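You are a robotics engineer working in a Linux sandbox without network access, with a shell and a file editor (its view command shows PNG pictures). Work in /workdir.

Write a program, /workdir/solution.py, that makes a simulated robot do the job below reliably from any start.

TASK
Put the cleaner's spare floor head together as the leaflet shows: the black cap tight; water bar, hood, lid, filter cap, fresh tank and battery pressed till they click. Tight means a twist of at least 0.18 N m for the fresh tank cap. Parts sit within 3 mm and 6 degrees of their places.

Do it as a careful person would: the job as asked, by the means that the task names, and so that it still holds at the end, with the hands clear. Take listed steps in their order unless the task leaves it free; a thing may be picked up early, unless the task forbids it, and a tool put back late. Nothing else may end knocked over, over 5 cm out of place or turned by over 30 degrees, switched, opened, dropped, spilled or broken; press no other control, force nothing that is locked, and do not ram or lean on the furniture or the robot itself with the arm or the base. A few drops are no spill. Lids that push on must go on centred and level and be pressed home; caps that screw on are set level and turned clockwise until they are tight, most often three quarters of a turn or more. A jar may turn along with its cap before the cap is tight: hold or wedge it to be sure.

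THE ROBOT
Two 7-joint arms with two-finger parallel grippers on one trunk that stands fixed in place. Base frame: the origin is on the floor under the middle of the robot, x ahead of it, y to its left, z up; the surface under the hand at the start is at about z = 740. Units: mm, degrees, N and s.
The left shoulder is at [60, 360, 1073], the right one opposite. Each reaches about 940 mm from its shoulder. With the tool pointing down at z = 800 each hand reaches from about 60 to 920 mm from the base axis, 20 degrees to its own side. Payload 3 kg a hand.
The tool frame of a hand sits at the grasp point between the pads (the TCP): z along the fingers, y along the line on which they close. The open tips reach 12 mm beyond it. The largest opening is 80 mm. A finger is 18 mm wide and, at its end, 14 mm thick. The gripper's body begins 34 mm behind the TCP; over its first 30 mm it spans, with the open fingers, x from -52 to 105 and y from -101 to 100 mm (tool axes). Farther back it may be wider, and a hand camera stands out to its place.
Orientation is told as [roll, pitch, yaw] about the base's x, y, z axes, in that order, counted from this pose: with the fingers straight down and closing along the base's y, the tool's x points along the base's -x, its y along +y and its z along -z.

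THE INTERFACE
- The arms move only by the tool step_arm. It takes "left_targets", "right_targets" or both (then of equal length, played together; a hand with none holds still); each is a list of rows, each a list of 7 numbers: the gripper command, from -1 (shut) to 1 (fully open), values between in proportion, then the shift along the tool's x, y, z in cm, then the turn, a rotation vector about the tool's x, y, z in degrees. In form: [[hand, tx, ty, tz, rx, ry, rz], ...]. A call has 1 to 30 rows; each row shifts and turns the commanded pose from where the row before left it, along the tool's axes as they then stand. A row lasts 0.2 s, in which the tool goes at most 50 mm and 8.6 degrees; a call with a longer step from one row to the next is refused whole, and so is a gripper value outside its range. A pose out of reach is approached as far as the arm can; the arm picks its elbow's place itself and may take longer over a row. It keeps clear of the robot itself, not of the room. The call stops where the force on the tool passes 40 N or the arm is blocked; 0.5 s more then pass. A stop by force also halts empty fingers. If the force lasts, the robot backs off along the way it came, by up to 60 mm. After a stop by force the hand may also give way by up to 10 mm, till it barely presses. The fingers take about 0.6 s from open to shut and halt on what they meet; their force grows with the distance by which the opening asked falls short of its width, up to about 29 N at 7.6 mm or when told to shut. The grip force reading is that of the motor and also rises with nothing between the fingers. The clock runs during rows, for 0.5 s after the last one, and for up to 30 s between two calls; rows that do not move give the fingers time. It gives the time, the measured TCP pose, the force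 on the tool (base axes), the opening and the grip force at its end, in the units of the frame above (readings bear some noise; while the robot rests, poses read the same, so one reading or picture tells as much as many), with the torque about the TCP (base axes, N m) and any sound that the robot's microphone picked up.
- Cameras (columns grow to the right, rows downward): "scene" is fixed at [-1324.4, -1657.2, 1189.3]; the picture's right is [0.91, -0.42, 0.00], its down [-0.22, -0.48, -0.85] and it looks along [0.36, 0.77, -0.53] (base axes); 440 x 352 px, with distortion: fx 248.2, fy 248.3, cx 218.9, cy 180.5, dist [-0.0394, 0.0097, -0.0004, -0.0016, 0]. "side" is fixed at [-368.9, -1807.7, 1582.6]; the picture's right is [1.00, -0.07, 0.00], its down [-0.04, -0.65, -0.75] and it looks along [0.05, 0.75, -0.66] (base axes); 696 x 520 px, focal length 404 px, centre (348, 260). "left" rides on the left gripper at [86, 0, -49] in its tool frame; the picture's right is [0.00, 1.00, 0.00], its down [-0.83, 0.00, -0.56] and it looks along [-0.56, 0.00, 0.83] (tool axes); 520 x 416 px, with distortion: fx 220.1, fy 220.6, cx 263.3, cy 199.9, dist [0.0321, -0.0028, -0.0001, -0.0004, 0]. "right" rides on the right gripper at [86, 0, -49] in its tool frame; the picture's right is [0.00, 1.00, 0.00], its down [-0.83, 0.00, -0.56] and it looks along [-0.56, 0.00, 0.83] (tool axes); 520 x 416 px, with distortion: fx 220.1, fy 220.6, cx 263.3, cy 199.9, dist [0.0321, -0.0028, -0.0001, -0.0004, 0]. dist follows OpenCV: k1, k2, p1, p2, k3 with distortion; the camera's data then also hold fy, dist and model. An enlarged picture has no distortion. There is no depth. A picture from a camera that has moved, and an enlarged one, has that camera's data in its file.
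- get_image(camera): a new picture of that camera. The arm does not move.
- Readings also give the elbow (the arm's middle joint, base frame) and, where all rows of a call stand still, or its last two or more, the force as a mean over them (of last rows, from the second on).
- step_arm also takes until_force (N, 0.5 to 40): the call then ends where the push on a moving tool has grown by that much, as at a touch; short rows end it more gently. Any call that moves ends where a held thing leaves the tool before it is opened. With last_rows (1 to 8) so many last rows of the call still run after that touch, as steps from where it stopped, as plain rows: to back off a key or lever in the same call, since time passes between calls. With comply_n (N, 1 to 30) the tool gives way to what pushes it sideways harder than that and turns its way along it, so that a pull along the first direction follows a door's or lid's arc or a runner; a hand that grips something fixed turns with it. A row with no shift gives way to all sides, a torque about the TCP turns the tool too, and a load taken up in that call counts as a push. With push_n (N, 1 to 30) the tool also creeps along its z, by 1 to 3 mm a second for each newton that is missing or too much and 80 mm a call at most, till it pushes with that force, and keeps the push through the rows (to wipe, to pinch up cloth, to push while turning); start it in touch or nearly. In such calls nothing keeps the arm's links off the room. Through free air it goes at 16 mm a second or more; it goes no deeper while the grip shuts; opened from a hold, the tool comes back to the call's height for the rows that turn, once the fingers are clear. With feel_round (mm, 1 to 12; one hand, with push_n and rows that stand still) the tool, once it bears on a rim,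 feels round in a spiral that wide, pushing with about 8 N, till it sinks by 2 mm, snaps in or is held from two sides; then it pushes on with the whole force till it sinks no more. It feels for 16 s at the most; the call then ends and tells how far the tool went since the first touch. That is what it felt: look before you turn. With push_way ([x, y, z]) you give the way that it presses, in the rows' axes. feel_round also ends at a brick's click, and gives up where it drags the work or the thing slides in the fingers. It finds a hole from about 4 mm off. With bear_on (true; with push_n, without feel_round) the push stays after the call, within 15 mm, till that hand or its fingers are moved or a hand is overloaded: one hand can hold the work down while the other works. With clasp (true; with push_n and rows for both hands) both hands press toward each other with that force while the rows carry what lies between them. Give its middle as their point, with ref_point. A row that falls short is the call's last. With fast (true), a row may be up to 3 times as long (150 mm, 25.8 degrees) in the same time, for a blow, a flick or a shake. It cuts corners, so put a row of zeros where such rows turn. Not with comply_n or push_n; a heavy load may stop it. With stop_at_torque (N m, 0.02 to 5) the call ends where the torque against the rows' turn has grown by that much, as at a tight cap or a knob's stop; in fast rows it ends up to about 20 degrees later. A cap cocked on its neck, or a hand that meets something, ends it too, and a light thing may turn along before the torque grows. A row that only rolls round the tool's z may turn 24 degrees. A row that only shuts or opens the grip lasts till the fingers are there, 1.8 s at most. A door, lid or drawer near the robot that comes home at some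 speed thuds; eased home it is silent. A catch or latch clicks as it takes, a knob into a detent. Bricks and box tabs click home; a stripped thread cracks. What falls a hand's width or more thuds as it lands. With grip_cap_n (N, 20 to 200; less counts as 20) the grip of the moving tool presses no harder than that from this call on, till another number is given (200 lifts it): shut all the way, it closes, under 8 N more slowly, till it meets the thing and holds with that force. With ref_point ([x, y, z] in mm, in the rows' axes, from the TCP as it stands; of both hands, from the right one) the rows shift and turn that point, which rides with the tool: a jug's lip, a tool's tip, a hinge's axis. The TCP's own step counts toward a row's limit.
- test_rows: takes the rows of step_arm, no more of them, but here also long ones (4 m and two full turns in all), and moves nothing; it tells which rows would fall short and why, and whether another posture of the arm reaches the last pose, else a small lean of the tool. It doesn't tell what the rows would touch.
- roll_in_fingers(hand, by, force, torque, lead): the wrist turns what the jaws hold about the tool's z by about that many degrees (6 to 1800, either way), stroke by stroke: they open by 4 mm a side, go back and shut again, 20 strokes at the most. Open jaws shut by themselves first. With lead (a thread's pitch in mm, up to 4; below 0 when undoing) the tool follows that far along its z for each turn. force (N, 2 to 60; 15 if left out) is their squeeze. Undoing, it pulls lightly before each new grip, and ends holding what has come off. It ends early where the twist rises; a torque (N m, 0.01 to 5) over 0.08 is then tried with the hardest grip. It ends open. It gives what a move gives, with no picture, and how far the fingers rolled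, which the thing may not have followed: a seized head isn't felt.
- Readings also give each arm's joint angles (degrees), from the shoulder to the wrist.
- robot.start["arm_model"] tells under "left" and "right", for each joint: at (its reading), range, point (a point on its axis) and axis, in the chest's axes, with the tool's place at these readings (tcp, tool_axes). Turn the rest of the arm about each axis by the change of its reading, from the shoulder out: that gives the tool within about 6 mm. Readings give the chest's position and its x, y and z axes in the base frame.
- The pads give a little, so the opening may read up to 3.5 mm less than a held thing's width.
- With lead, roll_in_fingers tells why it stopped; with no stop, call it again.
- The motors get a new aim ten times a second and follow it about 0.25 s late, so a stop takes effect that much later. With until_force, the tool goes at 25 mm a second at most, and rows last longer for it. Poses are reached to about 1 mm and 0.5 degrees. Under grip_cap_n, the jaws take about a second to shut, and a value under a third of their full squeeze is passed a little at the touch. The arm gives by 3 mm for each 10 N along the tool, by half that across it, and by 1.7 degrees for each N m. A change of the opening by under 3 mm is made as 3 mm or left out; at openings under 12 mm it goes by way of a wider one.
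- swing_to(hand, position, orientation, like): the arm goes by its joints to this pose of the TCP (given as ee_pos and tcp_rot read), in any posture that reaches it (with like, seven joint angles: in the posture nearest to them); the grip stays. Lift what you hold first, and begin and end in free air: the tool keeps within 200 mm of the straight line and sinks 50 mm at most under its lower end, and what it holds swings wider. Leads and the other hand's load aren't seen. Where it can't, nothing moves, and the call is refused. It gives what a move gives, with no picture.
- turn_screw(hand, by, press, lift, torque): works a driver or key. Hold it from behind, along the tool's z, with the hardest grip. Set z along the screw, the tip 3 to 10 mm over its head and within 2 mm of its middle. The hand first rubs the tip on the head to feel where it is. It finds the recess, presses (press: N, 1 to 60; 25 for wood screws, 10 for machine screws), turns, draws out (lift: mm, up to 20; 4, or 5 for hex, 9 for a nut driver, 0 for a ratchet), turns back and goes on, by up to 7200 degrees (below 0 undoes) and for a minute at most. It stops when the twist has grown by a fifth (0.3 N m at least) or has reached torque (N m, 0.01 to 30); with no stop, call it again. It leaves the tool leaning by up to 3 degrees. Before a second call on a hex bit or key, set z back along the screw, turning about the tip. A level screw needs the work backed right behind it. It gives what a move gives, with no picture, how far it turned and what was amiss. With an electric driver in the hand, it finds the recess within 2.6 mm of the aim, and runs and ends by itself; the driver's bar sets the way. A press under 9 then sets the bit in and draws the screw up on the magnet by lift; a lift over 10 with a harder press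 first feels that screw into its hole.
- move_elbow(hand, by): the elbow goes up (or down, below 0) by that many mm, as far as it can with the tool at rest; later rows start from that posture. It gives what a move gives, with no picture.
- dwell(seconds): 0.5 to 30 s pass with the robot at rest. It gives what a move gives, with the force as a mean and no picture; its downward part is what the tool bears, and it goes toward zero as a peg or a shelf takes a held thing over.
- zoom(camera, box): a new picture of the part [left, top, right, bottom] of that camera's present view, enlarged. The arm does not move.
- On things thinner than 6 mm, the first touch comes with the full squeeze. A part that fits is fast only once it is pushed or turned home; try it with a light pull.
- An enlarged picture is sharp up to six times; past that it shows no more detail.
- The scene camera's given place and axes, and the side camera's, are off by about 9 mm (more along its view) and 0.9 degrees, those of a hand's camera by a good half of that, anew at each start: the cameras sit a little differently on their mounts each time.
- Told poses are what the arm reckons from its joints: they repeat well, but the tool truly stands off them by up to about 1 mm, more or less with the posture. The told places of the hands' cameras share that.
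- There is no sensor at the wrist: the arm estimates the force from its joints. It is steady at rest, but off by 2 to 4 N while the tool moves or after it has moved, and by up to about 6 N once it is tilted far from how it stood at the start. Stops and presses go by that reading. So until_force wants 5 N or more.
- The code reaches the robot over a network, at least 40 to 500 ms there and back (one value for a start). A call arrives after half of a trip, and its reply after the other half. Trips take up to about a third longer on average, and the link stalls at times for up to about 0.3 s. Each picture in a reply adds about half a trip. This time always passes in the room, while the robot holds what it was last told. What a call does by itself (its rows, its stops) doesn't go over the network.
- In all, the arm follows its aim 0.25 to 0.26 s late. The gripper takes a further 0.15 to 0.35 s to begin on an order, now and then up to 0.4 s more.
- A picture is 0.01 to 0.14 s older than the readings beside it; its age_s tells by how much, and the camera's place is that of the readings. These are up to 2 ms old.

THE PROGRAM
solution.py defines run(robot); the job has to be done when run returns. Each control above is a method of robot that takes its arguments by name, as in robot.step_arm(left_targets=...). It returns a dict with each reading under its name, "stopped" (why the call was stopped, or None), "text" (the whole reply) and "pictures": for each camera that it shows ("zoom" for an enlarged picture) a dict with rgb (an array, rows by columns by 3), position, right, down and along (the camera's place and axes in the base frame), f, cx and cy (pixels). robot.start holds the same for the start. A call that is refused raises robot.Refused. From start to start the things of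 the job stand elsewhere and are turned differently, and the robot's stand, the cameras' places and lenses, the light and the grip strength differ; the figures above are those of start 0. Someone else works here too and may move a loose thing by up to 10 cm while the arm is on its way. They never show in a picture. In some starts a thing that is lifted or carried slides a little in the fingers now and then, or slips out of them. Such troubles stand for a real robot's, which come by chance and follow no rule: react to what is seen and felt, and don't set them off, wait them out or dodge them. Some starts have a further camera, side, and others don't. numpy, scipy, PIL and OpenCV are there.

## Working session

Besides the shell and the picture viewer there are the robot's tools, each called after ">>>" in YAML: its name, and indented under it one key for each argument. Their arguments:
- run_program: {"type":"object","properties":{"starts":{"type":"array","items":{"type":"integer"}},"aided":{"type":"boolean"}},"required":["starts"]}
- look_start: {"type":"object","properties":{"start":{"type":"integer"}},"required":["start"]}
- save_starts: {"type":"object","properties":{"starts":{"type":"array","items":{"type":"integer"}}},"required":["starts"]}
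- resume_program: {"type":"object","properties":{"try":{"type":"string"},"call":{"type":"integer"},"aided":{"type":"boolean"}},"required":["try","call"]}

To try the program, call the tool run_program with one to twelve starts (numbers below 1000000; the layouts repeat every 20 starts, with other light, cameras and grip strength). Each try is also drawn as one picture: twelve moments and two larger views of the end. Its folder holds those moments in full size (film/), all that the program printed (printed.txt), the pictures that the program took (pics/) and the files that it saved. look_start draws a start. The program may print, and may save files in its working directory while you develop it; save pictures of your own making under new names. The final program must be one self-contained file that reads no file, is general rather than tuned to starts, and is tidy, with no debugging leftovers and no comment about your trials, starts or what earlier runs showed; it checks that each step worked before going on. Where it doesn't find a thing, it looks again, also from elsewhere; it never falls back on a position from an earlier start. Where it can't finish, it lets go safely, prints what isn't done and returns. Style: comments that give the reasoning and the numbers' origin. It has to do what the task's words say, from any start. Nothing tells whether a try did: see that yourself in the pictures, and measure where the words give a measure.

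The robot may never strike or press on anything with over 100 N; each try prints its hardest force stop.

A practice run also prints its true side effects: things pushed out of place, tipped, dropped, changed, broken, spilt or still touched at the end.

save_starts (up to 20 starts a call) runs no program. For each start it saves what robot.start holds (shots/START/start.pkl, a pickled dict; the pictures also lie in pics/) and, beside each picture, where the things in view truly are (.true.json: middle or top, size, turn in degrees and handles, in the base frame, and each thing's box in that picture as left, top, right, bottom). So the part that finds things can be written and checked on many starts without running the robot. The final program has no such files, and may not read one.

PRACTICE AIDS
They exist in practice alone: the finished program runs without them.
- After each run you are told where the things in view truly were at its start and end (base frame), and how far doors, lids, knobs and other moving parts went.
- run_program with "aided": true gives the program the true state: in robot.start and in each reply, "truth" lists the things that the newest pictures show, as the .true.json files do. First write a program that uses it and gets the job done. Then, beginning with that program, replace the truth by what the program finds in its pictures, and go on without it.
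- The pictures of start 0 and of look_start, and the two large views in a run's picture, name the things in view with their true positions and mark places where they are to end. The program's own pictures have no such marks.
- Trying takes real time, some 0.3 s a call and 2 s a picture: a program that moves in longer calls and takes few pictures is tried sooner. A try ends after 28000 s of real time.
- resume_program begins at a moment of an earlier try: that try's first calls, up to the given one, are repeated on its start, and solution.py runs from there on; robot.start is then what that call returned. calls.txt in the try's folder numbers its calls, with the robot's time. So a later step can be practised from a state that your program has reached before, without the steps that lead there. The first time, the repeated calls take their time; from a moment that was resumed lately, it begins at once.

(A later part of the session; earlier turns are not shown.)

View /workdir/dev/t.png

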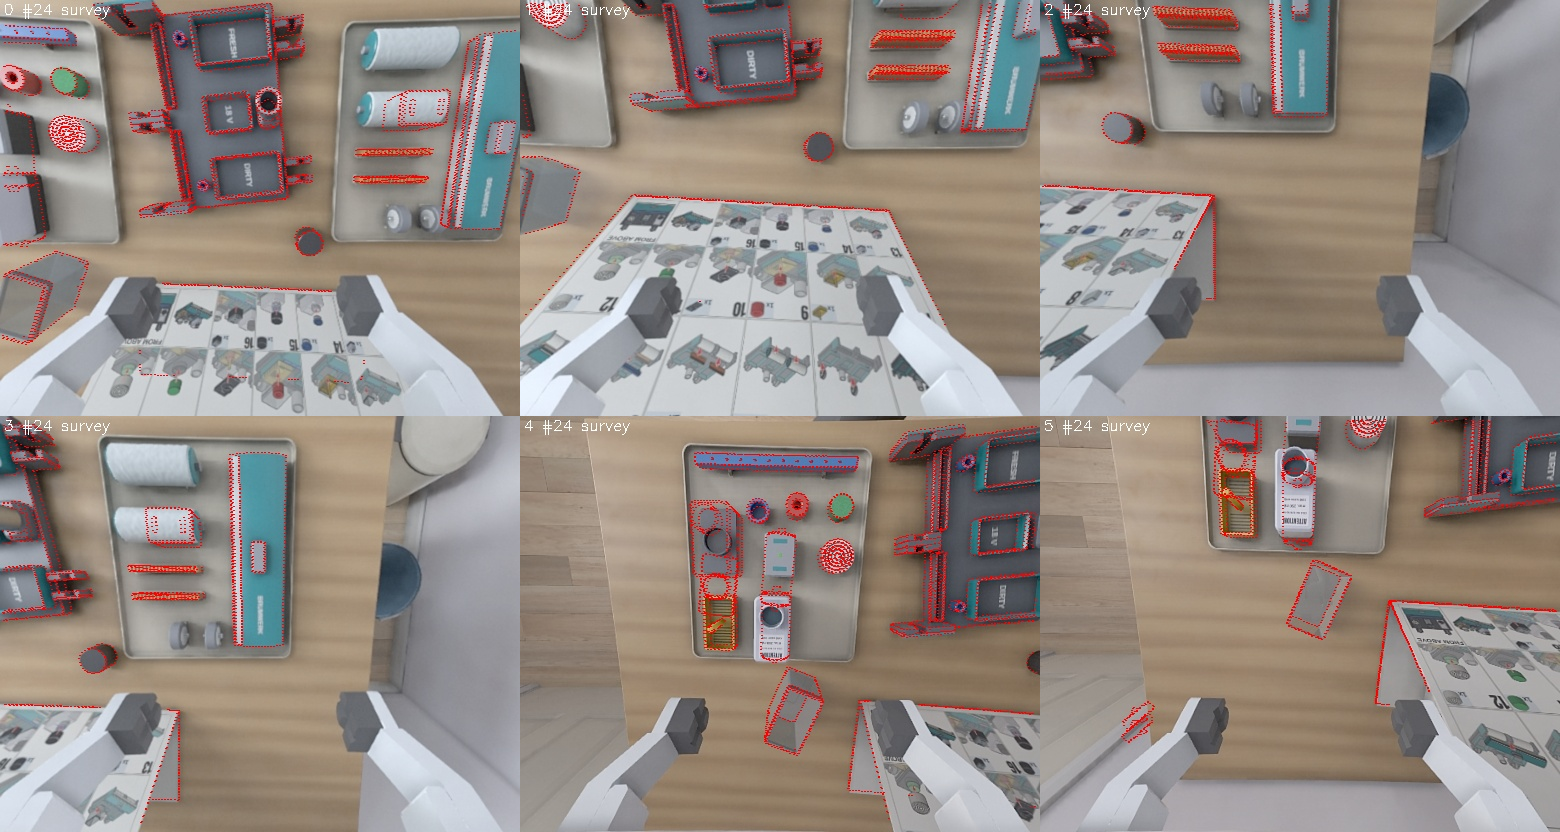

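```bash
cd /workdir; ls; wc -l src/*; cat src/3_vision.py
```

```text
build.py
dev
pics
runs
shots
solution.py
src
start0
    94 src/1_geometry.py
   239 src/2_shapes.py
   453 src/3_vision.py
   251 src/4_arm.py
   188 src/5_parts.py
   898 src/6_job.py
  2123 total
# ------------------------------------------------------------------------------------------------ vision

# A colour is (brightness, red over green, green over blue), all as logarithms, so that shade changes
# only the first. The wooden top fills most of a view and so gives each camera's colour cast.
WOOD = np.array([.26, .37])
COLOURS = dict(
    slate=(4.1, 0, -.02), steel=(4.4, .02, .01), lid=(4.2, .02, 0), black=(3.7, .02, 0), base=(3.8, .01, 0),
    tyre=(4.55, .03, .02), mesh=(4.2, .03, 0), grey=(4.8, -.01, -.01), smoke=(4.65, .01, .05),
    white=(5.1, .02, .04), hub=(5.0, .03, .04), fleece=(5.1, 0, .03), milk=(5.1, .02, -.03), paper=(5.0, .03, .07),
    teal=(4.3, -.7, 0), blue=(4.5, -.37, -.39), orange=(4.3, .6, .6), yellow=(4.4, .17, .9), red=(4.55, .9, .11),
    green=(4.55, -.65, .49))


def remembered(count):
    """Keeps so many of a method's latest results in its object's dictionary 'known'."""
    def wrap(method):
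        def recall(self, *arguments):
            known = self.known.setdefault(method, {})
            known[arguments] = known.pop(arguments) if arguments in known else method(self, *arguments)
            if len(known) > count:
                del known[next(iter(known))]
            return known[arguments]
        return recall
    return wrap


def sample(image, pixels):
    return cv2.remap(image, np.asarray(pixels, np.float32), None, cv2.INTER_LINEAR)


class View:
    """A picture, with its camera's pose and lens."""

    def __init__(self, picture, place=None, cast=(0, 0)):
        self.rgb, self.pose, self.cast = picture['rgb'], place, cast
        self.focus = np.array([picture['f'], picture.get('fy', picture['f'])])
        self.centre = np.array([picture['cx'], picture['cy']])
        self.distortion = picture.get('dist', [0] * 5)
        self.size = np.array(self.rgb.shape[1::-1])
        self.free = np.ones(self.rgb.shape[:2], np.uint8)       # 0 where the hand is in the way
        self.known = {}

    @property
    def eye(self):
        return self.pose[:3, 3]

    def local(self, points):
        return (np.asarray(points, float) - self.eye) @ self.pose[:3, :3]

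    def project(self, points):
        local = self.local(points)
        depth = np.maximum(local[..., 2], 1e-3)
        x, y = local[..., 0] / depth, local[..., 1] / depth
        k1, k2, p1, p2, k3 = self.distortion
        if k1:
            r = np.minimum(x * x + y * y, 4)        # the lens polynomial holds only near the picture
            gain = 1 + r * (k1 + r * (k2 + r * k3))
            x, y = x * gain + 2 * p1 * x * y + p2 * (r + 2 * x * x), y * gain + p1 * (r + 2 * y * y) + 2 * p2 * x * y
        return np.stack([x, y], -1) * self.focus + self.centre

    def inside(self, pixels, margin=0):
        return ((pixels >= margin) & (pixels <= self.size - 1 - margin)).all(-1)

    def is_free(self, pixels):
        column, row = pixels.round().astype(int).T
        return self.free[row, column] > 0

    def blank(self, points):
        """Leave out what the hull of the points hides."""
        points = points[self.local(points)[:, 2] > 1]
        if len(points):
            cv2.fillConvexPoly(self.free, cv2.convexHull(self.project(points).round().astype(np.int32)), 0)

    @cached_property
    def smooth(self):
        return cv2.GaussianBlur(self.rgb.astype(np.float32), (0, 0), .7)

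    @cached_property
    def contrast(self):
        """What edges are sought in: log brightness and two log colour ratios, with dark grain damped."""
        return np.log(self.smooth + 20) @ np.float32([[.33, 1.2, 0], [.34, -1.2, -1.2], [.33, 0, 1.2]])

    @cached_property
    def tones(self):
        return np.log(self.smooth + 8) @ np.float32([[1 / 3, 1, 0], [1 / 3, -1, 1], [1 / 3, 0, -1]])

    def colour_cast(self):
        """How far the commonest tint near that of wood is off it, found by mean shift."""
        tints, mode = self.tones[self.free > 0][:, 1:], WOOD + .04
        for width in (.1, .08, .06, .05, .04, .04, .04):
            weights = np.exp(-((tints - mode) ** 2).sum(1) / 2 / width ** 2)
            mode = np.average(tints, 0, weights * (tints.sum(1) > mode.sum() - .15) + 1e-12)   # the trays are paler
        return mode - WOOD

    def tint_along(self, tint):
        """Each pixel's tint along a given one, and across it."""
        a, b = unit(np.array(tint))
        tints = self.tones[..., 1:] - self.cast
        return tints @ [a, b], tints @ [b, -a]

    @cached_property
    def ground(self):
        """How well each pixel passes for wood or tray, plus a little for anything else."""
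        along, across = self.tint_along(WOOD)
        return .05 + np.exp(-(((along - np.clip(along, .15, .5)) / .04) ** 2 + (across / .045) ** 2
                              + ((self.tones[..., 0] - 4.65) / .5) ** 2) / 2)

    @remembered(4)
    def likeness(self, colour):
        """From 0 to 1 for each pixel: how much better it passes for this colour than for the ground."""
        brightness, *tint = COLOURS[colour]
        strength, darker = norm(tint), self.tones[..., 0] - brightness
        if strength < .2:
            miss = (((self.tones[..., 1:] - self.cast - tint) / .05) ** 2).sum(-1) + (darker / .35) ** 2
        else:
            # Gloss pales a strong colour, but pale orange would be wood.
            along, across = self.tint_along(tint)
            allowed = np.clip(along, strength * (.8 if colour == 'orange' else .45), 2 * strength)
            miss = ((along - allowed) / .06) ** 2 + (across / (.04 + .12 * abs(along))) ** 2 + (darker / .8) ** 2
        like = np.exp(-miss / 2)
        return (like / (like + self.ground)).astype(np.float32)

    def depth_map(self, points, cell):
        """The distance to the nearest of the points, in square cells of so many pixels."""
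        pixels = self.project(points)
        seen = self.inside(pixels)
        column, row = (pixels[seen] / cell).astype(int).T
        width, height = (self.size / cell).astype(int) + 1
        nearest = np.full(width * height, 1e4, np.float32)
        np.minimum.at(nearest, row * width + column, norm(points[seen] - self.eye, axis=1).astype(np.float32))
        return nearest.reshape(height, width)

    def cover(self, points):
        """A depth map, in cells of 2 pixels, of a sparse cloud whose points are spread to 2.5 mm."""
        points = points[self.local(points)[:, 2] > 20]
        spread = 2.5 * self.focus[0] / self.local(points)[:, 2] / 2
        spread = np.ceil(1.3 ** np.ceil(np.log(spread) / np.log(1.3))).astype(int)     # a few sizes do
        nearest = self.depth_map(points[:0], 2)
        for size in np.unique(spread):
            depths = self.depth_map(points[spread == size], 2)
            nearest = np.minimum(nearest, cv2.erode(depths, np.ones((size, size), np.uint8)))
        return nearest

    def visible_edges(self, model, place, cover=None):
        """The model's edge points, about 4 pixels apart, that nothing hides: itself, the cover or the hand."""
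        points, sight = apply(place, model.edge), apply(inv(place), self.eye) - model.edge
        pixels, ranges, sight = self.project(points), norm(sight, axis=1), unit(sight)
        left, right = (model.left * sight).sum(1), (model.right * sight).sum(1)
        i = np.flatnonzero(np.where(model.sharp, np.maximum(left, right) > .03, left * right < 0)
                           & self.inside(pixels, 3) & (abs((model.tangent * sight).sum(1)) < .95))
        if not len(i):
            return i
        scale = self.focus[0] / max(np.percentile(self.local(points[i])[:, 2], 10), 20)
        i, cell = i[::max(1, int(4 / scale))], 1.25 * model.step * scale
        own = cv2.dilate(self.depth_map(apply(place, model.skin - .4 * model.normal), cell),
                         cv2.getStructuringElement(cv2.MORPH_CROSS, (3, 3)))
        seen = self.is_free(pixels[i]) & (ranges[i] < own[tuple((pixels[i, ::-1] / cell).astype(int).T)] + 1)
        if cover is not None:
            seen &= ranges[i] < cover[tuple((pixels[i, ::-1] / 2).astype(int).T)] + 6
        return i[seen]

    def find_edges(self, points, tangents, reach, keep=10):
        """Search across each model edge, so many mm either way, for the strongest edges of the picture.
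        Gives the direction of search in space, the finds' offsets and strengths, and the mm in a pixel."""
        pixels = self.project(points)
        slope = np.stack([self.project(points + step) - pixels for step in np.eye(3) * .1], -1) * 10
        along = unit(np.einsum('nij,nj->ni', slope, tangents))
        across = along[:, ::-1] * [1, -1]
        direction = np.einsum('ni,nij->nj', across, slope)
        grain = 1 / norm(direction, axis=1)
        half = max(int(np.ceil(reach / np.median(grain))), 2) + 2
        steps = np.arange(-half, half + 1)
        line = pixels[:, None] + across[:, None] * steps[:, None]
        profile = sum(cv2.remap(self.contrast, (line + along[:, None] * side).astype(np.float32), None,
                                cv2.INTER_LINEAR, borderMode=cv2.BORDER_REPLICATE) for side in (-1.5, 0, 1.5)) / 3
        rise = norm(profile[:, 2:] - profile[:, :-2], axis=2)
        before, peak, after = rise[:, :-2], rise[:, 1:-1], rise[:, 2:]
        # A step of 6 % counts half; beyond that, contrast tells little more.
        strength = np.where((peak > before) & (peak >= after), peak ** 2 / (peak ** 2 + .06 ** 2), 0)
        offset = (steps[2:-2] + .5 * (before - after) / np.minimum(before - 2 * peak + after, -1e-6)) * grain[:, None]
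        strength, offset = (np.pad(x, ((0, 0), (0, keep))) for x in (strength, np.where(strength > 0, offset, 0)))
        best = np.argsort(-strength, 1)[:, :keep]
        return unit(direction), np.take_along_axis(offset, best, 1), np.take_along_axis(strength, best, 1), grain


def balanced(groups):
    """Weights by which a thing's few end edges count nearly as much as its many long ones."""
    weights = (np.bincount(groups)[groups] + 3.0) ** -.75
    return weights / weights.sum()


def agreement(slopes, offsets, strengths, weights, reach, tolerance):
    """A quick function that tells, for many trial moves at once, the share of edges that they meet."""
    some = slice(None, None, len(slopes) // 600 + 1)
    slopes, weights = slopes[some], weights[some] / weights[some].sum()
    grid = np.arange(-reach - tolerance, reach + tolerance, tolerance / 3)
    table = (strengths[some, :, None] * np.exp(-((offsets[some, :, None] - grid) / tolerance) ** 2 / 2)).max(1)

    def share(moves):
        cells = np.clip(((moves @ slopes.T - grid[0]) * 3 / tolerance + .5).astype(int), 0, len(grid) - 1)
        return table[np.arange(len(slopes)), cells] @ weights
    return share


def best_move(share, spread):
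    """A random search, ever narrower about the best trials, with a slight liking for small moves."""
    def score(moves):
        return share(moves) - .004 * ((moves / spread) ** 2).sum(-1)
    random = np.random.default_rng(0)
    moves = random.normal(size=(3000, 6)) * spread * random.uniform(.2, 1.5, (3000, 1))
    moves = moves[np.argsort(-score(moves))[:24]]
    for width in (.4, .25, .15, .08):
        trials = moves[:, None] + random.normal(size=(24, 60, 6)) * spread * width * np.linspace(0, 1.5, 60)[:, None]
        moves = trials[np.arange(24), score(trials).argmax(1)]
    return moves[score(moves).argmax()]


def refine(slopes, offsets, strengths, grain, spread, expected, widths):
    """Least squares with soft matches, over narrowing widths. Gives the move and how well each edge is met."""
    move, prior = np.zeros(len(spread)), np.diag(1 / np.square(spread))
    for width in widths:
        variance = width ** 2 + (grain / 2) ** 2
        match = strengths * np.exp(-(offsets - (slopes @ move)[:, None]) ** 2 / (2 * variance[:, None]))
        total = match.sum(1)
        # An edge may have no match at all (0.15); neighbours along an edge err together (0.1).
        weight = .1 * total / (total + .15) / variance
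        target = (match * offsets).sum(1) / np.maximum(total, 1e-12)
        move = np.linalg.solve((slopes.T * weight) @ slopes + prior, slopes.T @ (weight * target) + prior @ expected)
    return move, match.max(1)


def model_edges(view, model, place, cover, reach):
    """find_edges for a model. Also gives the points, and their groups for weighing."""
    i = view.visible_edges(model, place, cover)
    if len(i) < 8:
        return None
    points, sight = apply(place, model.edge[i]), apply(inv(place), view.eye) - model.edge[i]
    direction, offsets, strengths, grain = view.find_edges(points, model.tangent[i] @ place[:3, :3].T, reach)
    outline = (((model.left[i] * sight).sum(1) > 0) != ((model.right[i] * sight).sum(1) > 0)) & ~model.printed[i]
    if model.bold:
        # A bold colour has to end at the outline: that tells a comb's end from its teeth.
        outward = np.sign(((model.left[i] + model.right[i]) @ place[:3, :3].T * direction).sum(1))
        step = (outward * np.maximum(2.5 * grain, 1))[:, None]
        beside = (points[:, None] + direction[:, None] * at[..., None] for at in (offsets - step, offsets + step))
        inner, outer = (sample(view.likeness(model.bold), view.project(side)) for side in beside)
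        coloured = outline & (model.edge_colour[i] == model.bold)
        strengths[coloured] *= np.clip(.25 + 1.5 * (inner - outer), .2, 1)[coloured]
    return points, direction, offsets, strengths, grain, model.group[i] + 6 * outline


def fit(things, views, spread, reach, fine, hiding=None, frame=None):
    """Lay things, (model, pose) pairs that move as one, on the pictures' edges.

    spread is how far they may be off (x, y, z and turns about them, in the given frame), reach how far
    edges are sought, fine the last matching width, and hiding a cloud of what may stand before them.
    Gives the move, to be put before their poses, and the share of edges met: about a half to three
    quarters for a thing that is there, a quarter or less by chance."""
    model, place = things[0]
    frame = pose(apply(place, model.middle)) if frame is None else frame
    # A seventh unknown lets the model grow by its own error, a quarter mm, which would else read as depth.
    spread, moved, move = np.r_[spread, .25 / norm(model.size)], np.zeros(7), np.eye(4)
    covers = [None if hiding is None else view.cover(hiding) for view in views]
    tolerance = max(reach / 8, 1.5 * fine)
    for stage, span in enumerate((reach, 2.5 * tolerance, 3 * fine)):
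        rows = []
        for view, cover in zip(views, covers):
            for model, place in things:
                found = model_edges(view, model, move @ place, cover, span)
                if found:
                    points, direction, *finds = found
                    turning = np.radians(np.cross(points - frame[:3, 3], direction))
                    growing = ((points - apply(move @ place, model.middle)) * direction).sum(1)
                    rows.append((np.c_[direction @ frame[:3, :3], turning @ frame[:3, :3], growing], *finds))
        if not rows:
            return move, 0.0
        slopes, offsets, strengths, grain, groups = map(np.concatenate, zip(*rows))
        if stage == 0:
            share = agreement(slopes[:, :6], offsets, strengths, balanced(groups), reach, tolerance)
            step = best_move(share, spread[:6])
        else:
            step, met = refine(slopes, offsets, strengths, grain, spread, -moved, np.linspace(span / 3, fine, 4))
        moved[:6] += step[:6]
        move = frame @ nudge(step) @ inv(frame) @ move
    return move, met @ balanced(groups)


def colour_match(model, place, views, region=True):
    """From 0 to 1: how well the pictures show the model's colours, over a region of its skin.
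    Small patches count by the root of their area, so that a stripe or a band matters."""
    some = np.flatnonzero(np.broadcast_to(region, len(model.skin)))
    some = some[::len(some) // 700 + 1]
    points, normals, sums = apply(place, model.skin[some]), model.normal[some] @ place[:3, :3].T, {}
    for view in views:
        pixels, facing = view.project(points), (unit(view.eye - points) * normals).sum(1)
        i = np.flatnonzero(view.inside(pixels, 1) & (facing > 0))
        if len(i):
            cell = 2.5 * view.focus[0] / max(view.local(points[i])[:, 2].mean(), 20)
            nearest = view.depth_map(apply(place, model.skin), cell)[tuple((pixels[i, ::-1] / cell).astype(int).T)]
            i = i[(norm(points[i] - view.eye, axis=1) < nearest + 5) & view.is_free(pixels[i])]
        for colour in set(model.colour[some[i]]):
            j = i[model.colour[some[i]] == colour]
            like = view.likeness(colour)[tuple(pixels[j, ::-1].round().astype(int).T)]
            sums[colour] = sums.get(colour, 0) + np.array([like @ facing[j], facing[j].sum()])
    total = sum(area ** .5 for _, area in sums.values()) + 1e-9
    return sum(like / area ** .5 for like, area in sums.values()) / total


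def explained(model, place, view):
    """The share of the picture's strong edges, within a model's outline, that lie on edges of the model.
    An upturned cap meets all the edges of an upright one, and shows its hollow besides."""
    rise = sum((cv2.Sobel(view.contrast, -1, *order, scale=.25) ** 2).sum(-1) for order in ((1, 0), (0, 1)))
    outline, lines = np.zeros((2, *rise.shape), np.uint8)
    cv2.fillConvexPoly(outline, cv2.convexHull(view.project(apply(place, model.skin[::5])).astype(np.int32)), 1)
    pixels = view.project(apply(place, model.edge[view.visible_edges(model, place)]))
    lines[tuple(pixels[:, ::-1].round().astype(int).T)] = 1
    width = max(int(2 * view.focus[0] / norm(view.eye - place[:3, 3])) + 1, 5)      # 1 mm to either side
    strong = (rise > .15 ** 2) * outline * view.free
    return (strong * cv2.dilate(lines, np.ones((width, width)))).sum() / (strong.sum() + 1)


class Sweep:
    """Pictures from above, laid onto level planes over a stretch of the table. What truly lies in a plane
    falls on the same cells in all of them, so a model can be slid over the stack to find its like."""
    CELL, PLANES_APART = 3.0, 6.0

    def __init__(self, views, low, high):
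        self.views, self.low = views, np.array(low, float)
        self.xy = np.stack(np.meshgrid(*(np.arange(a, b, self.CELL) for a, b in zip(low, high)), indexing='ij'), -1)
        self.shape, self.known = self.xy.shape[:2], {}

    @remembered(2)
    def grain(self, colour):
        """Each view's edges as complex numbers of twice their angle, so that dark-light and light-dark are
        alike. Given a colour, only its outline counts, and no pattern within."""
        grains = []
        for view in self.views:
            image = .5 * view.likeness(colour) if colour else view.contrast
            dx, dy = (np.atleast_3d(cv2.Sobel(image, -1, *order, scale=.25)) for order in ((1, 0), (0, 1)))
            edges = ((dx + 1j * dy) ** 2).sum(-1)
            edges /= abs(edges) + .1 ** 2
            blur = max(.6, 1.3 * view.focus[0] / (view.eye[2] - TABLE))
            grains.append(cv2.GaussianBlur(np.dstack([edges.real, edges.imag]).astype(np.float32), (0, 0), blur))
        return grains

    @remembered(4)
    def plane(self, level):
        """Each view's pixels for the cells of a plane, and its say there: the steeper, the more."""
        points = np.dstack([self.xy, np.full(self.shape, TABLE + level * self.PLANES_APART)])
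        pixels = [view.project(points).astype(np.float32) for view in self.views]
        says = [sample(view.free.astype(np.float32), at) * (unit(view.eye - points)[..., 2] ** 4).astype(np.float32)
                for view, at in zip(self.views, pixels)]
        return pixels, says / (sum(says) + .05)

    @remembered(24)
    def edges(self, level, colour):
        total = 0
        for grain, pixels, say in zip(self.grain(colour), *self.plane(level)):
            edges = sample(grain, pixels) @ np.complex64([1, 1j])
            normal = np.sqrt(edges)
            x, y = (d[..., 0] * normal.real + d[..., 1] * normal.imag for d in np.gradient(pixels, axis=(0, 1)))
            total = total + say * abs(edges) * (x + 1j * y) ** 2 / (x * x + y * y + 1e-9)
        return total

    @remembered(24)
    def likeness(self, level, colour):
        return sum(say * sample(view.likeness(colour), pixels)
                   for view, pixels, say in zip(self.views, *self.plane(level)))

    def covered(self, points, margin=0):
        """The cells under the hull of the points, and a margin of so many round it."""
        cells = ((points[:, :2] - self.low) / self.CELL).round().astype(np.int32)
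        mask = cv2.fillConvexPoly(np.zeros(self.shape, np.uint8), cv2.convexHull(cells[:, ::-1].copy()), 1)
        return cv2.dilate(mask, np.ones((2 * margin + 1,) * 2)) > 0

    def scan(self, model, rest, floor, yaws):
        """Slide the model, resting so at this height, over all cells in each yaw of a range. Gives the
        best score for each cell, and a function for the pose that goes with it."""
        skin = model.skin @ rest.T
        foot = np.r_[(skin.min(0) + skin.max(0))[:2] / 2, skin[:, 2].min() - floor]
        skin, edge, tangent = skin - foot, model.edge @ rest.T - foot, model.tangent @ rest.T
        radius = norm(skin[:, :2], axis=1).max()

        # Of what shows from above, 90 edge points and 50 of the skin stand for the model.
        def column(points):
            return tuple((points[:, :2] / 2 + radius / 2 + 2).round().astype(int).T)
        top = np.zeros((int(radius) + 6,) * 2)
        np.maximum.at(top, column(skin), skin[:, 2])
        left, right = model.left @ rest[2], model.right @ rest[2]
        lines = np.flatnonzero(np.where(model.sharp, np.maximum(left, right) > .3, (left > 0) != (right > 0))
                               & ~model.printed & (abs(tangent[:, 2]) < .6) & (edge[:, 2] < floor + 130)
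                               & (edge[:, 2] > cv2.erode(top, np.ones((3, 3)))[column(edge)] - 1))
        lines = lines[np.searchsorted(np.cumsum(balanced(model.group[lines])), np.linspace(.005, .995, 90))]
        faces = np.flatnonzero((model.normal @ rest[2] > .3) & (skin[:, 2] > top[column(skin)] - 3 - model.step)
                               & (skin[:, 2] < floor + 130))
        faces = np.random.default_rng(0).choice(faces, 50)
        margin, padded = int(radius / self.CELL) + 2, {}

        def under(point, layer, colour):
            level = round((point[2] - TABLE) / self.PLANES_APART)
            key = layer, level, colour
            if key not in padded:
                padded[key] = np.pad(layer(level, colour), margin)
            i, j = (point[:2] / self.CELL).round().astype(int) + margin
            return padded[key][i:i + self.shape[0], j:j + self.shape[1]]
        best, best_yaw = np.full(self.shape, -1.0), np.zeros(self.shape)
        step = np.clip(230 / radius, 2, 12)        # the model's rim moves 4 mm from one yaw to the next
        for yaw in np.linspace(*yaws, int(np.ptp(yaws) / step) + 1, endpoint=False):
            turned = turn('z', yaw).T
            normals = (-(tangent[lines] @ turned @ [1, -1j, 0]) ** 2).astype(np.complex64)
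            edges = np.max([sum(under(point, self.edges, c) * n for point, n in zip(edge[lines] @ turned, normals)).real
                            for c in {None, model.bold}], 0)
            colours = sum(under(point, self.likeness, c) for point, c in zip(skin[faces] @ turned, model.colour[faces]))
            score = edges / len(lines) * (colours / len(faces) + .2)
            best_yaw[score > best], best = yaw, np.maximum(best, score)
        return best, lambda i, j: pose([*self.xy[i, j], 0], turn('z', best_yaw[i, j])) @ pose(-foot, rest)


# The hand camera in the tool frame as the task gives it, and the ends of the straight edges of a finger
# that it sees, with the fingers shut.
MOUNT = pose((86, 0, -49), turn('xyz', [-34.23, 0, 90]))
FINGER_EDGES = np.array([
    [(6.8, 2.1, 11), (8.1, 11.9, 10.4)], [(9.3, 9.2, 9), (9.55, 9.15, -4)],
    [(7.5, 7.75, -6.4), (-8, 7.75, -6.4)], [(-8.05, 2, -5.9), (-8.1, 6.5, -6)],
    [(9.35, 14.2, 7.5), (9.45, 14.2, -4.5)], [(9.55, 15.5, -6.35), (10.85, 23.5, -20.3)],
    [(-8.25, 7.75, -6.45), (-9, 12.95, -15.45)], [(11.05, 25, -23), (11.05, 25.05, -29)]])


def find_mount(shots):
    """Where the camera truly sits on the hand, from (view, opening) pairs that show the fingers. It may be
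    some 6 mm and 0.6 degrees off its given place, far more than the seats allow. Also gives the share met."""
    def finds(mount, reach):
        rows = []
        for view, opening in shots:
            starts, ends = (np.r_[x, x * [1, -1, 1]] for x in (FINGER_EDGES + [0, opening / 2, 0]).transpose(1, 0, 2))
            points = np.concatenate([starts + t * (ends - starts) for t in np.linspace(.05, .95, 10)])
            view.pose = mount
            seen = view.inside(view.project(points), 3)
            direction, *rest = view.find_edges(points[seen], np.tile(unit(ends - starts), (10, 1))[seen], reach, 14)
            direction = direction @ mount[:3, :3]
            rows.append((-np.c_[direction, np.radians(np.cross(view.local(points[seen]), direction))], *rest))
        return [np.concatenate(x) for x in zip(*rows)]
    slopes, offsets, strengths, _ = finds(MOUNT, 22)
    shifts = np.stack(np.meshgrid(*[np.arange(-19.5, 20, 1.5)] * 3), -1).reshape(-1, 3)
    share = agreement(slopes[:, :3], offsets, strengths, np.ones(len(slopes)), 22, 1.0)
    mount = MOUNT @ pose(shifts[share(shifts).argmax()])
    for reach, widths in ((3, (1.5, 1.2, 1, 1)), (2, (.8, .6, .5, .5)), (1.5, (.5, .4, .3)),
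                          (1, (.3, .2, .15)), (1, (.15, .1, .1, .1))):
        given = inv(mount) @ MOUNT
        step, met = refine(*finds(mount, reach), [6] * 3 + [.6] * 3, np.r_[given[:3, 3], rotvec(given[:3, :3])], widths)
        mount = mount @ nudge(step)
    return mount, met.mean()
```

```bash
cd /workdir; cat src/4_arm.py
```

```text
# -------------------------------------------------------------------------------------------------- arms

STILL = [0] * 6
GIVE_ALONG, GIVE_ACROSS = .3, .15       # mm that the arm gives for each N, from the task
FOLDED = 255                            # from shoulder to wrist, with the elbow 7 degrees short of its limit
ASKEW = 80                              # twisted near a right angle, the arm can no longer be untwisted in place


class Trouble(Exception):
    """Something went otherwise than planned. The step is planned anew from what is known now."""


class Dropped(Trouble):
    """The fingers are empty, though they were not opened."""


class Unfinished(Exception):
    """The job cannot be taken further."""


class Rig:
    """The robot, its newest readings, and a count of the catches that are heard to take or to let go."""

    def __init__(self, robot):
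        self.robot, self.now, self.clicks = robot, dict(robot.start), 0

    def call(self, control, **arguments):
        try:
            reply = getattr(self.robot, control)(**arguments)
        except self.robot.Refused as refusal:
            raise Trouble(f'a call was refused ({refusal})') from refusal
        self.now.update(reply)
        heard = str(reply.get('heard', ''))
        self.clicks += len(re.findall('snap|click', heard)) - len(re.findall('pop', heard))
        return reply


class Arm:
    def __init__(self, rig, name):
        self.rig, self.name = rig, name
        model = rig.now['arm_model'][name]
        chest = pose(rig.now['chest position'], np.transpose(rig.now['chest axes']))
        self.home, self.limits = np.array(model['at']), np.array(model['range'])
        self.pivots, self.axes = apply(chest, model['point']), unit(np.array(model['axis']) @ chest[:3, :3].T)
        self.home_tool = chest @ pose(model['tcp'], Rotation.from_matrix(np.transpose(model['tool_axes'])).as_matrix())
        self.shoulder, self.roll_sign = self.pivots[0], np.sign(self.axes[6] @ self.home_tool[:3, 2])
        self.lens, self.mount, self.cast = View(rig.now['pictures'][name]), MOUNT, None
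        self.aim, self.opening, self.load = self.pose, 80.0, None

    def read(self, what):
        return np.array(self.rig.now[f'{self.name}_{what}'])

    @property
    def pose(self):
        return pose(self.read('ee_pos'), turn('xyz', self.read('tcp_rot')) @ DOWN)

    def forward(self, joints):
        """The tool's pose at these joint angles, and each joint's pivot and axis."""
        rotation, offset, pivots, axes = LEVEL, np.zeros(3), [], []
        for pivot, axis, change in zip(self.pivots, self.axes, joints - self.home):
            pivots.append(rotation @ pivot + offset)
            axes.append(rotation @ axis)
            rotation = rotation @ spin(axis * change)
            offset = pivots[-1] - rotation @ pivot
        return pose(offset, rotation) @ self.home_tool, np.array(pivots), np.array(axes)

    def solve(self, tool, joints=None):
        """Joint angles for a pose, elbow up and 5 degrees inside the limits, or None. The robot picks its
        own; these tell what is in reach, and which way round the wrist has to roll. They are sought from
        the given ones, or else by way of the upright hand, as the arm travels."""
        fresh = joints is None
        if fresh and leans(tool):
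            joints = self.solve(upright(tool))
            return None if joints is None else self.solve(tool, joints)
        if fresh:
            joints = self.home.copy()
            wanted, given = ((x[:2, 3] - self.shoulder[:2]) @ [1, 1j] for x in (tool, self.home_tool))
            joints[0] += np.angle(wanted / given, deg=True) * self.axes[0, 2]
            x = self.forward(joints)[0][:3, :3].T @ tool[:3, 0]
            joints[6] += np.degrees(np.arctan2(x[1], x[0])) * self.roll_sign
        joints, (low, high) = np.array(joints, float), self.limits.T + [[5], [-5]]
        ease = np.array([1, 1, .4, 1, .7, 1, 1])        # the joints that swing the elbow are spared
        for _ in range(30):
            now, pivots, axes = self.forward(joints)
            error = np.r_[tool[:3, 3] - now[:3, 3], 3 * rotvec(tool[:3, :3] @ now[:3, :3].T)]
            if abs(error).max() < .5:
                joints[6] -= 360 * ((joints[6] - low[6]) // 360) * fresh
                return joints if low[6] <= joints[6] < high[6] else None
            slopes = np.r_[np.radians(np.cross(axes, now[:3, 3] - pivots)).T, 3 * axes.T] * ease
            step = ease * (slopes.T @ np.linalg.solve(slopes @ slopes.T + .05 * np.eye(6), error))
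            joints += step * min(1, 20 / abs(step).max())
            joints[:6] = np.clip(joints[:6], low[:6], high[:6])
        return None

    def can_roll(self, tool, degrees):
        """Whether the wrist can roll so far from a pose, with 15 degrees to spare for the elbow's choice."""
        joints, (low, high) = self.solve(tool), self.limits[6]
        return joints is not None and low + 15 < joints[6] + degrees * self.roll_sign < high - 15

    def span(self, tool):
        """How far the wrist is from the shoulder when the tool is at a pose."""
        wrist, shoulder = apply(inv(self.home_tool), self.pivots[5]), apply(inv(tool), self.shoulder)
        return np.hypot(norm(shoulder[:2]) - norm(wrist[:2]), shoulder[2] - wrist[2])

    def unfolded(self, tool, span=FOLDED):
        """The pose, moved outward if it is so near the shoulder that the arm would have to twist for it."""
        for _ in range(6):
            tool = shifted(tool, max(span - self.span(tool), 0) * unit((tool[:3, 3] - self.shoulder) * [1, 1, 0]))
        return tool

    def send(self, rows, **options):
        """Run rows of (shift in mm, turn). Gives the reason if they were stopped."""
        stopped = None
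        for first in range(0, len(rows), 30):
            batch = np.array(rows[first:first + 30], float)
            targets = [[self.opening / 40 - 1, *row] for row in (batch / [10, 10, 10, 1, 1, 1]).tolist()]
            stopped = self.rig.call('step_arm', **{self.name + '_targets': targets}, **options)['stopped']
            for row in batch:
                self.aim = self.aim @ nudge(row)
            self.follow_aim(stopped, options)
            if stopped:
                break
        # Empty jaws run shut, unless they were asked only to nip something soft.
        if self.load and (self.read('grip_width') < 3 or self.read('finger_force') < 1):
            raise Dropped('it slipped from the fingers')
        return stopped

    def follow_aim(self, stopped, options):
        """Rows count from the commanded pose, which is not told. The measured one scatters about it by
        half a mm, so it is reckoned from the rows and only drawn towards the readings."""
        miss = inv(self.aim) @ self.pose
        if 'push_n' in options and not stopped:
            self.aim = self.pose if 'feel_round' in options else self.aim
            self.aim[2, 3] = self.pose[2, 3] - GIVE_ALONG * self.read('force')[2]
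        elif stopped or distance(self.aim, self.pose) > 2 or angle(self.aim, self.pose) > 1.5:
            self.aim = self.pose
        else:
            self.aim = self.aim @ nudge(.3 * np.r_[miss[:3, 3], rotvec(miss[:3, :3])])

    def route(self, *poses, step=35):
        """Poses along the way, at most step mm and 8.3 degrees apart (8.6 are allowed). The way is
        straight from pose to pose, but bends round the shoulder."""
        joints, route = self.read('joint angles'), [poses[0]]
        for start, goal in zip(poses, poses[1:]):
            way, roll = goal[:3, 3] - start[:3, 3], 0
            if angle(start, goal) > 20 or norm(way[:2]) > 100:
                # The wrist has less than a full turn, so the shorter way round is not always open.
                there = self.solve(goal)
                if there is not None:
                    roll, joints = (there[6] - joints[6]) * self.roll_sign, there
            rest = rotvec(start[:3, :3].T @ goal[:3, :3] @ turn('z', -roll))
            least = int(max(norm(way) / step, norm(rest + [0, 0, roll]) / 7.5)) + 1
            for count in range(least, least + 100):
                leg = [pose(start[:3, 3] + t * way, start[:3, :3] @ spin(rest * t) @ spin([0, 0, roll * t]))
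                       for t in np.linspace(0, 1, count + 1)]
                if norm(way[:2]) > 50:
                    leg = [self.unfolded(tool, min(FOLDED, self.span(start), self.span(goal))) for tool in leg]
                if all(angle(a, b) < 8.3 and distance(a, b) <= step for a, b in zip(leg, leg[1:])):
                    break
            route += leg[1:]
        return route

    def go(self, *goals, step=35, **options):
        route = self.route(self.aim, *goals, step=step)
        moves = [inv(a) @ b for a, b in zip(route, route[1:])]
        return self.send([[*move[:3, 3], *rotvec(move[:3, :3])] for move in moves], **options)

    @property
    def twist(self):
        """How far the upper arm is turned about itself: the more, the farther the elbow hangs to one side."""
        return abs(self.read('joint angles')[2])

    def lift_elbow(self):
        """The elbow drifts aside on long ways. Left so, it swings right round and sinks towards the table."""
        if 22 < self.twist < ASKEW:
            self.rig.call('move_elbow', hand=self.name, by=300)

    def swing_to(self, goal):
        """Go to a pose in free air by the joints, to end with the elbow up."""
        orientation = Rotation.from_matrix(goal[:3, :3] @ DOWN).as_euler('xyz', degrees=True)
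        self.rig.call('swing_to', hand=self.name, position=goal[:3, 3].tolist(), orientation=orientation.tolist(),
                      like=self.solve(goal).tolist())
        self.aim = self.pose

    def settle(self, goal):
        """Go to a pose and make good what is missed sideways. Steps under half a mm are lost in the joints."""
        for _ in range(4):
            self.go(*[goal] * 4)        # the last rows stand still, and let the arm come to rest
            if norm((goal - self.pose)[:2, 3]) < .6:
                break
            self.aim[:2, 3] = self.pose[:2, 3]

    def lower(self, goal, step=5):
        """Go to a pose below, or until something is touched. Gives the height that is left.
        8 N is safely more than the force reading errs by."""
        self.go(goal, step=step, until_force=8)
        return self.pose[2, 3] - goal[2, 3]

    def rise(self, height):
        self.go(lifted(self.aim, height), step=10)

    def draw_out(self, height):
        """Lift the load out of a seat, unless it holds with more than 10 N. Tells whether it came."""
        start = self.pose
        if not self.go(lifted(start, height), step=5, until_force=10):
            return True
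        self.lower(start)
        return False

    def grip(self, opening, squeeze=200):
        """Set the jaws. A squeeze of 200 N means all that they have; with less they also shut more slowly."""
        self.opening = float(np.clip(opening, 0, 80))
        if self.send([STILL] * 3, grip_cap_n=squeeze):      # a stop by force halts the fingers too
            self.send([STILL] * 3)

    def look(self, points=None):
        """A picture from the hand's camera, enlarged about the points if that gains anything."""
        size, place, window = self.lens.size, self.pose @ self.mount, None
        if points is not None:
            self.lens.pose = place
            pixels = np.clip(self.lens.project(points), 0, size)
            share = max(((np.ptp(pixels, axis=0) + 20) / size).max(), .2)
            if share < .85:
                corner = np.clip((pixels.min(0) + pixels.max(0) - share * size) / 2, 0, size - share * size)
                window = [*corner, *(corner + share * size)]
        view = View(self.picture(window), place, self.cast)
        # The fingers and the near face of the body hide what is behind them.
        for bounds in hand_boxes(self.read('grip_width'))[:9] + [-1, 1]:
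            view.blank(apply(self.pose, np.clip(corners(bounds), [-99, -75, -45], [99, 75, 99])))
        if self.cast is None:
            self.cast = view.cast = view.colour_cast()
        return view

    def picture(self, window=None):
        if window is None:
            return self.rig.call('get_image', camera=self.name)['pictures'][self.name]
        return self.rig.call('zoom', camera=self.name, box=[round(x) for x in window])['pictures']['zoom']

    def calibrate(self):
        """Find the camera's place from the fingers, nearly shut and wide open, in the picture's lower half."""
        shots, (width, height) = [], self.lens.size
        for opening, lefts in ((20, [.26]), (80, [0, .52])):
            self.grip(opening)
            for left in lefts:
                window = [left * width, .52 * height, (left + .48) * width, height]
                shots.append((View(self.picture(window)), self.read('grip_width')))
        self.mount, met = find_mount(shots)
        say('mount', self.name, show(inv(MOUNT) @ self.mount), round(met, 2))  #DEV
        return met > .6
```

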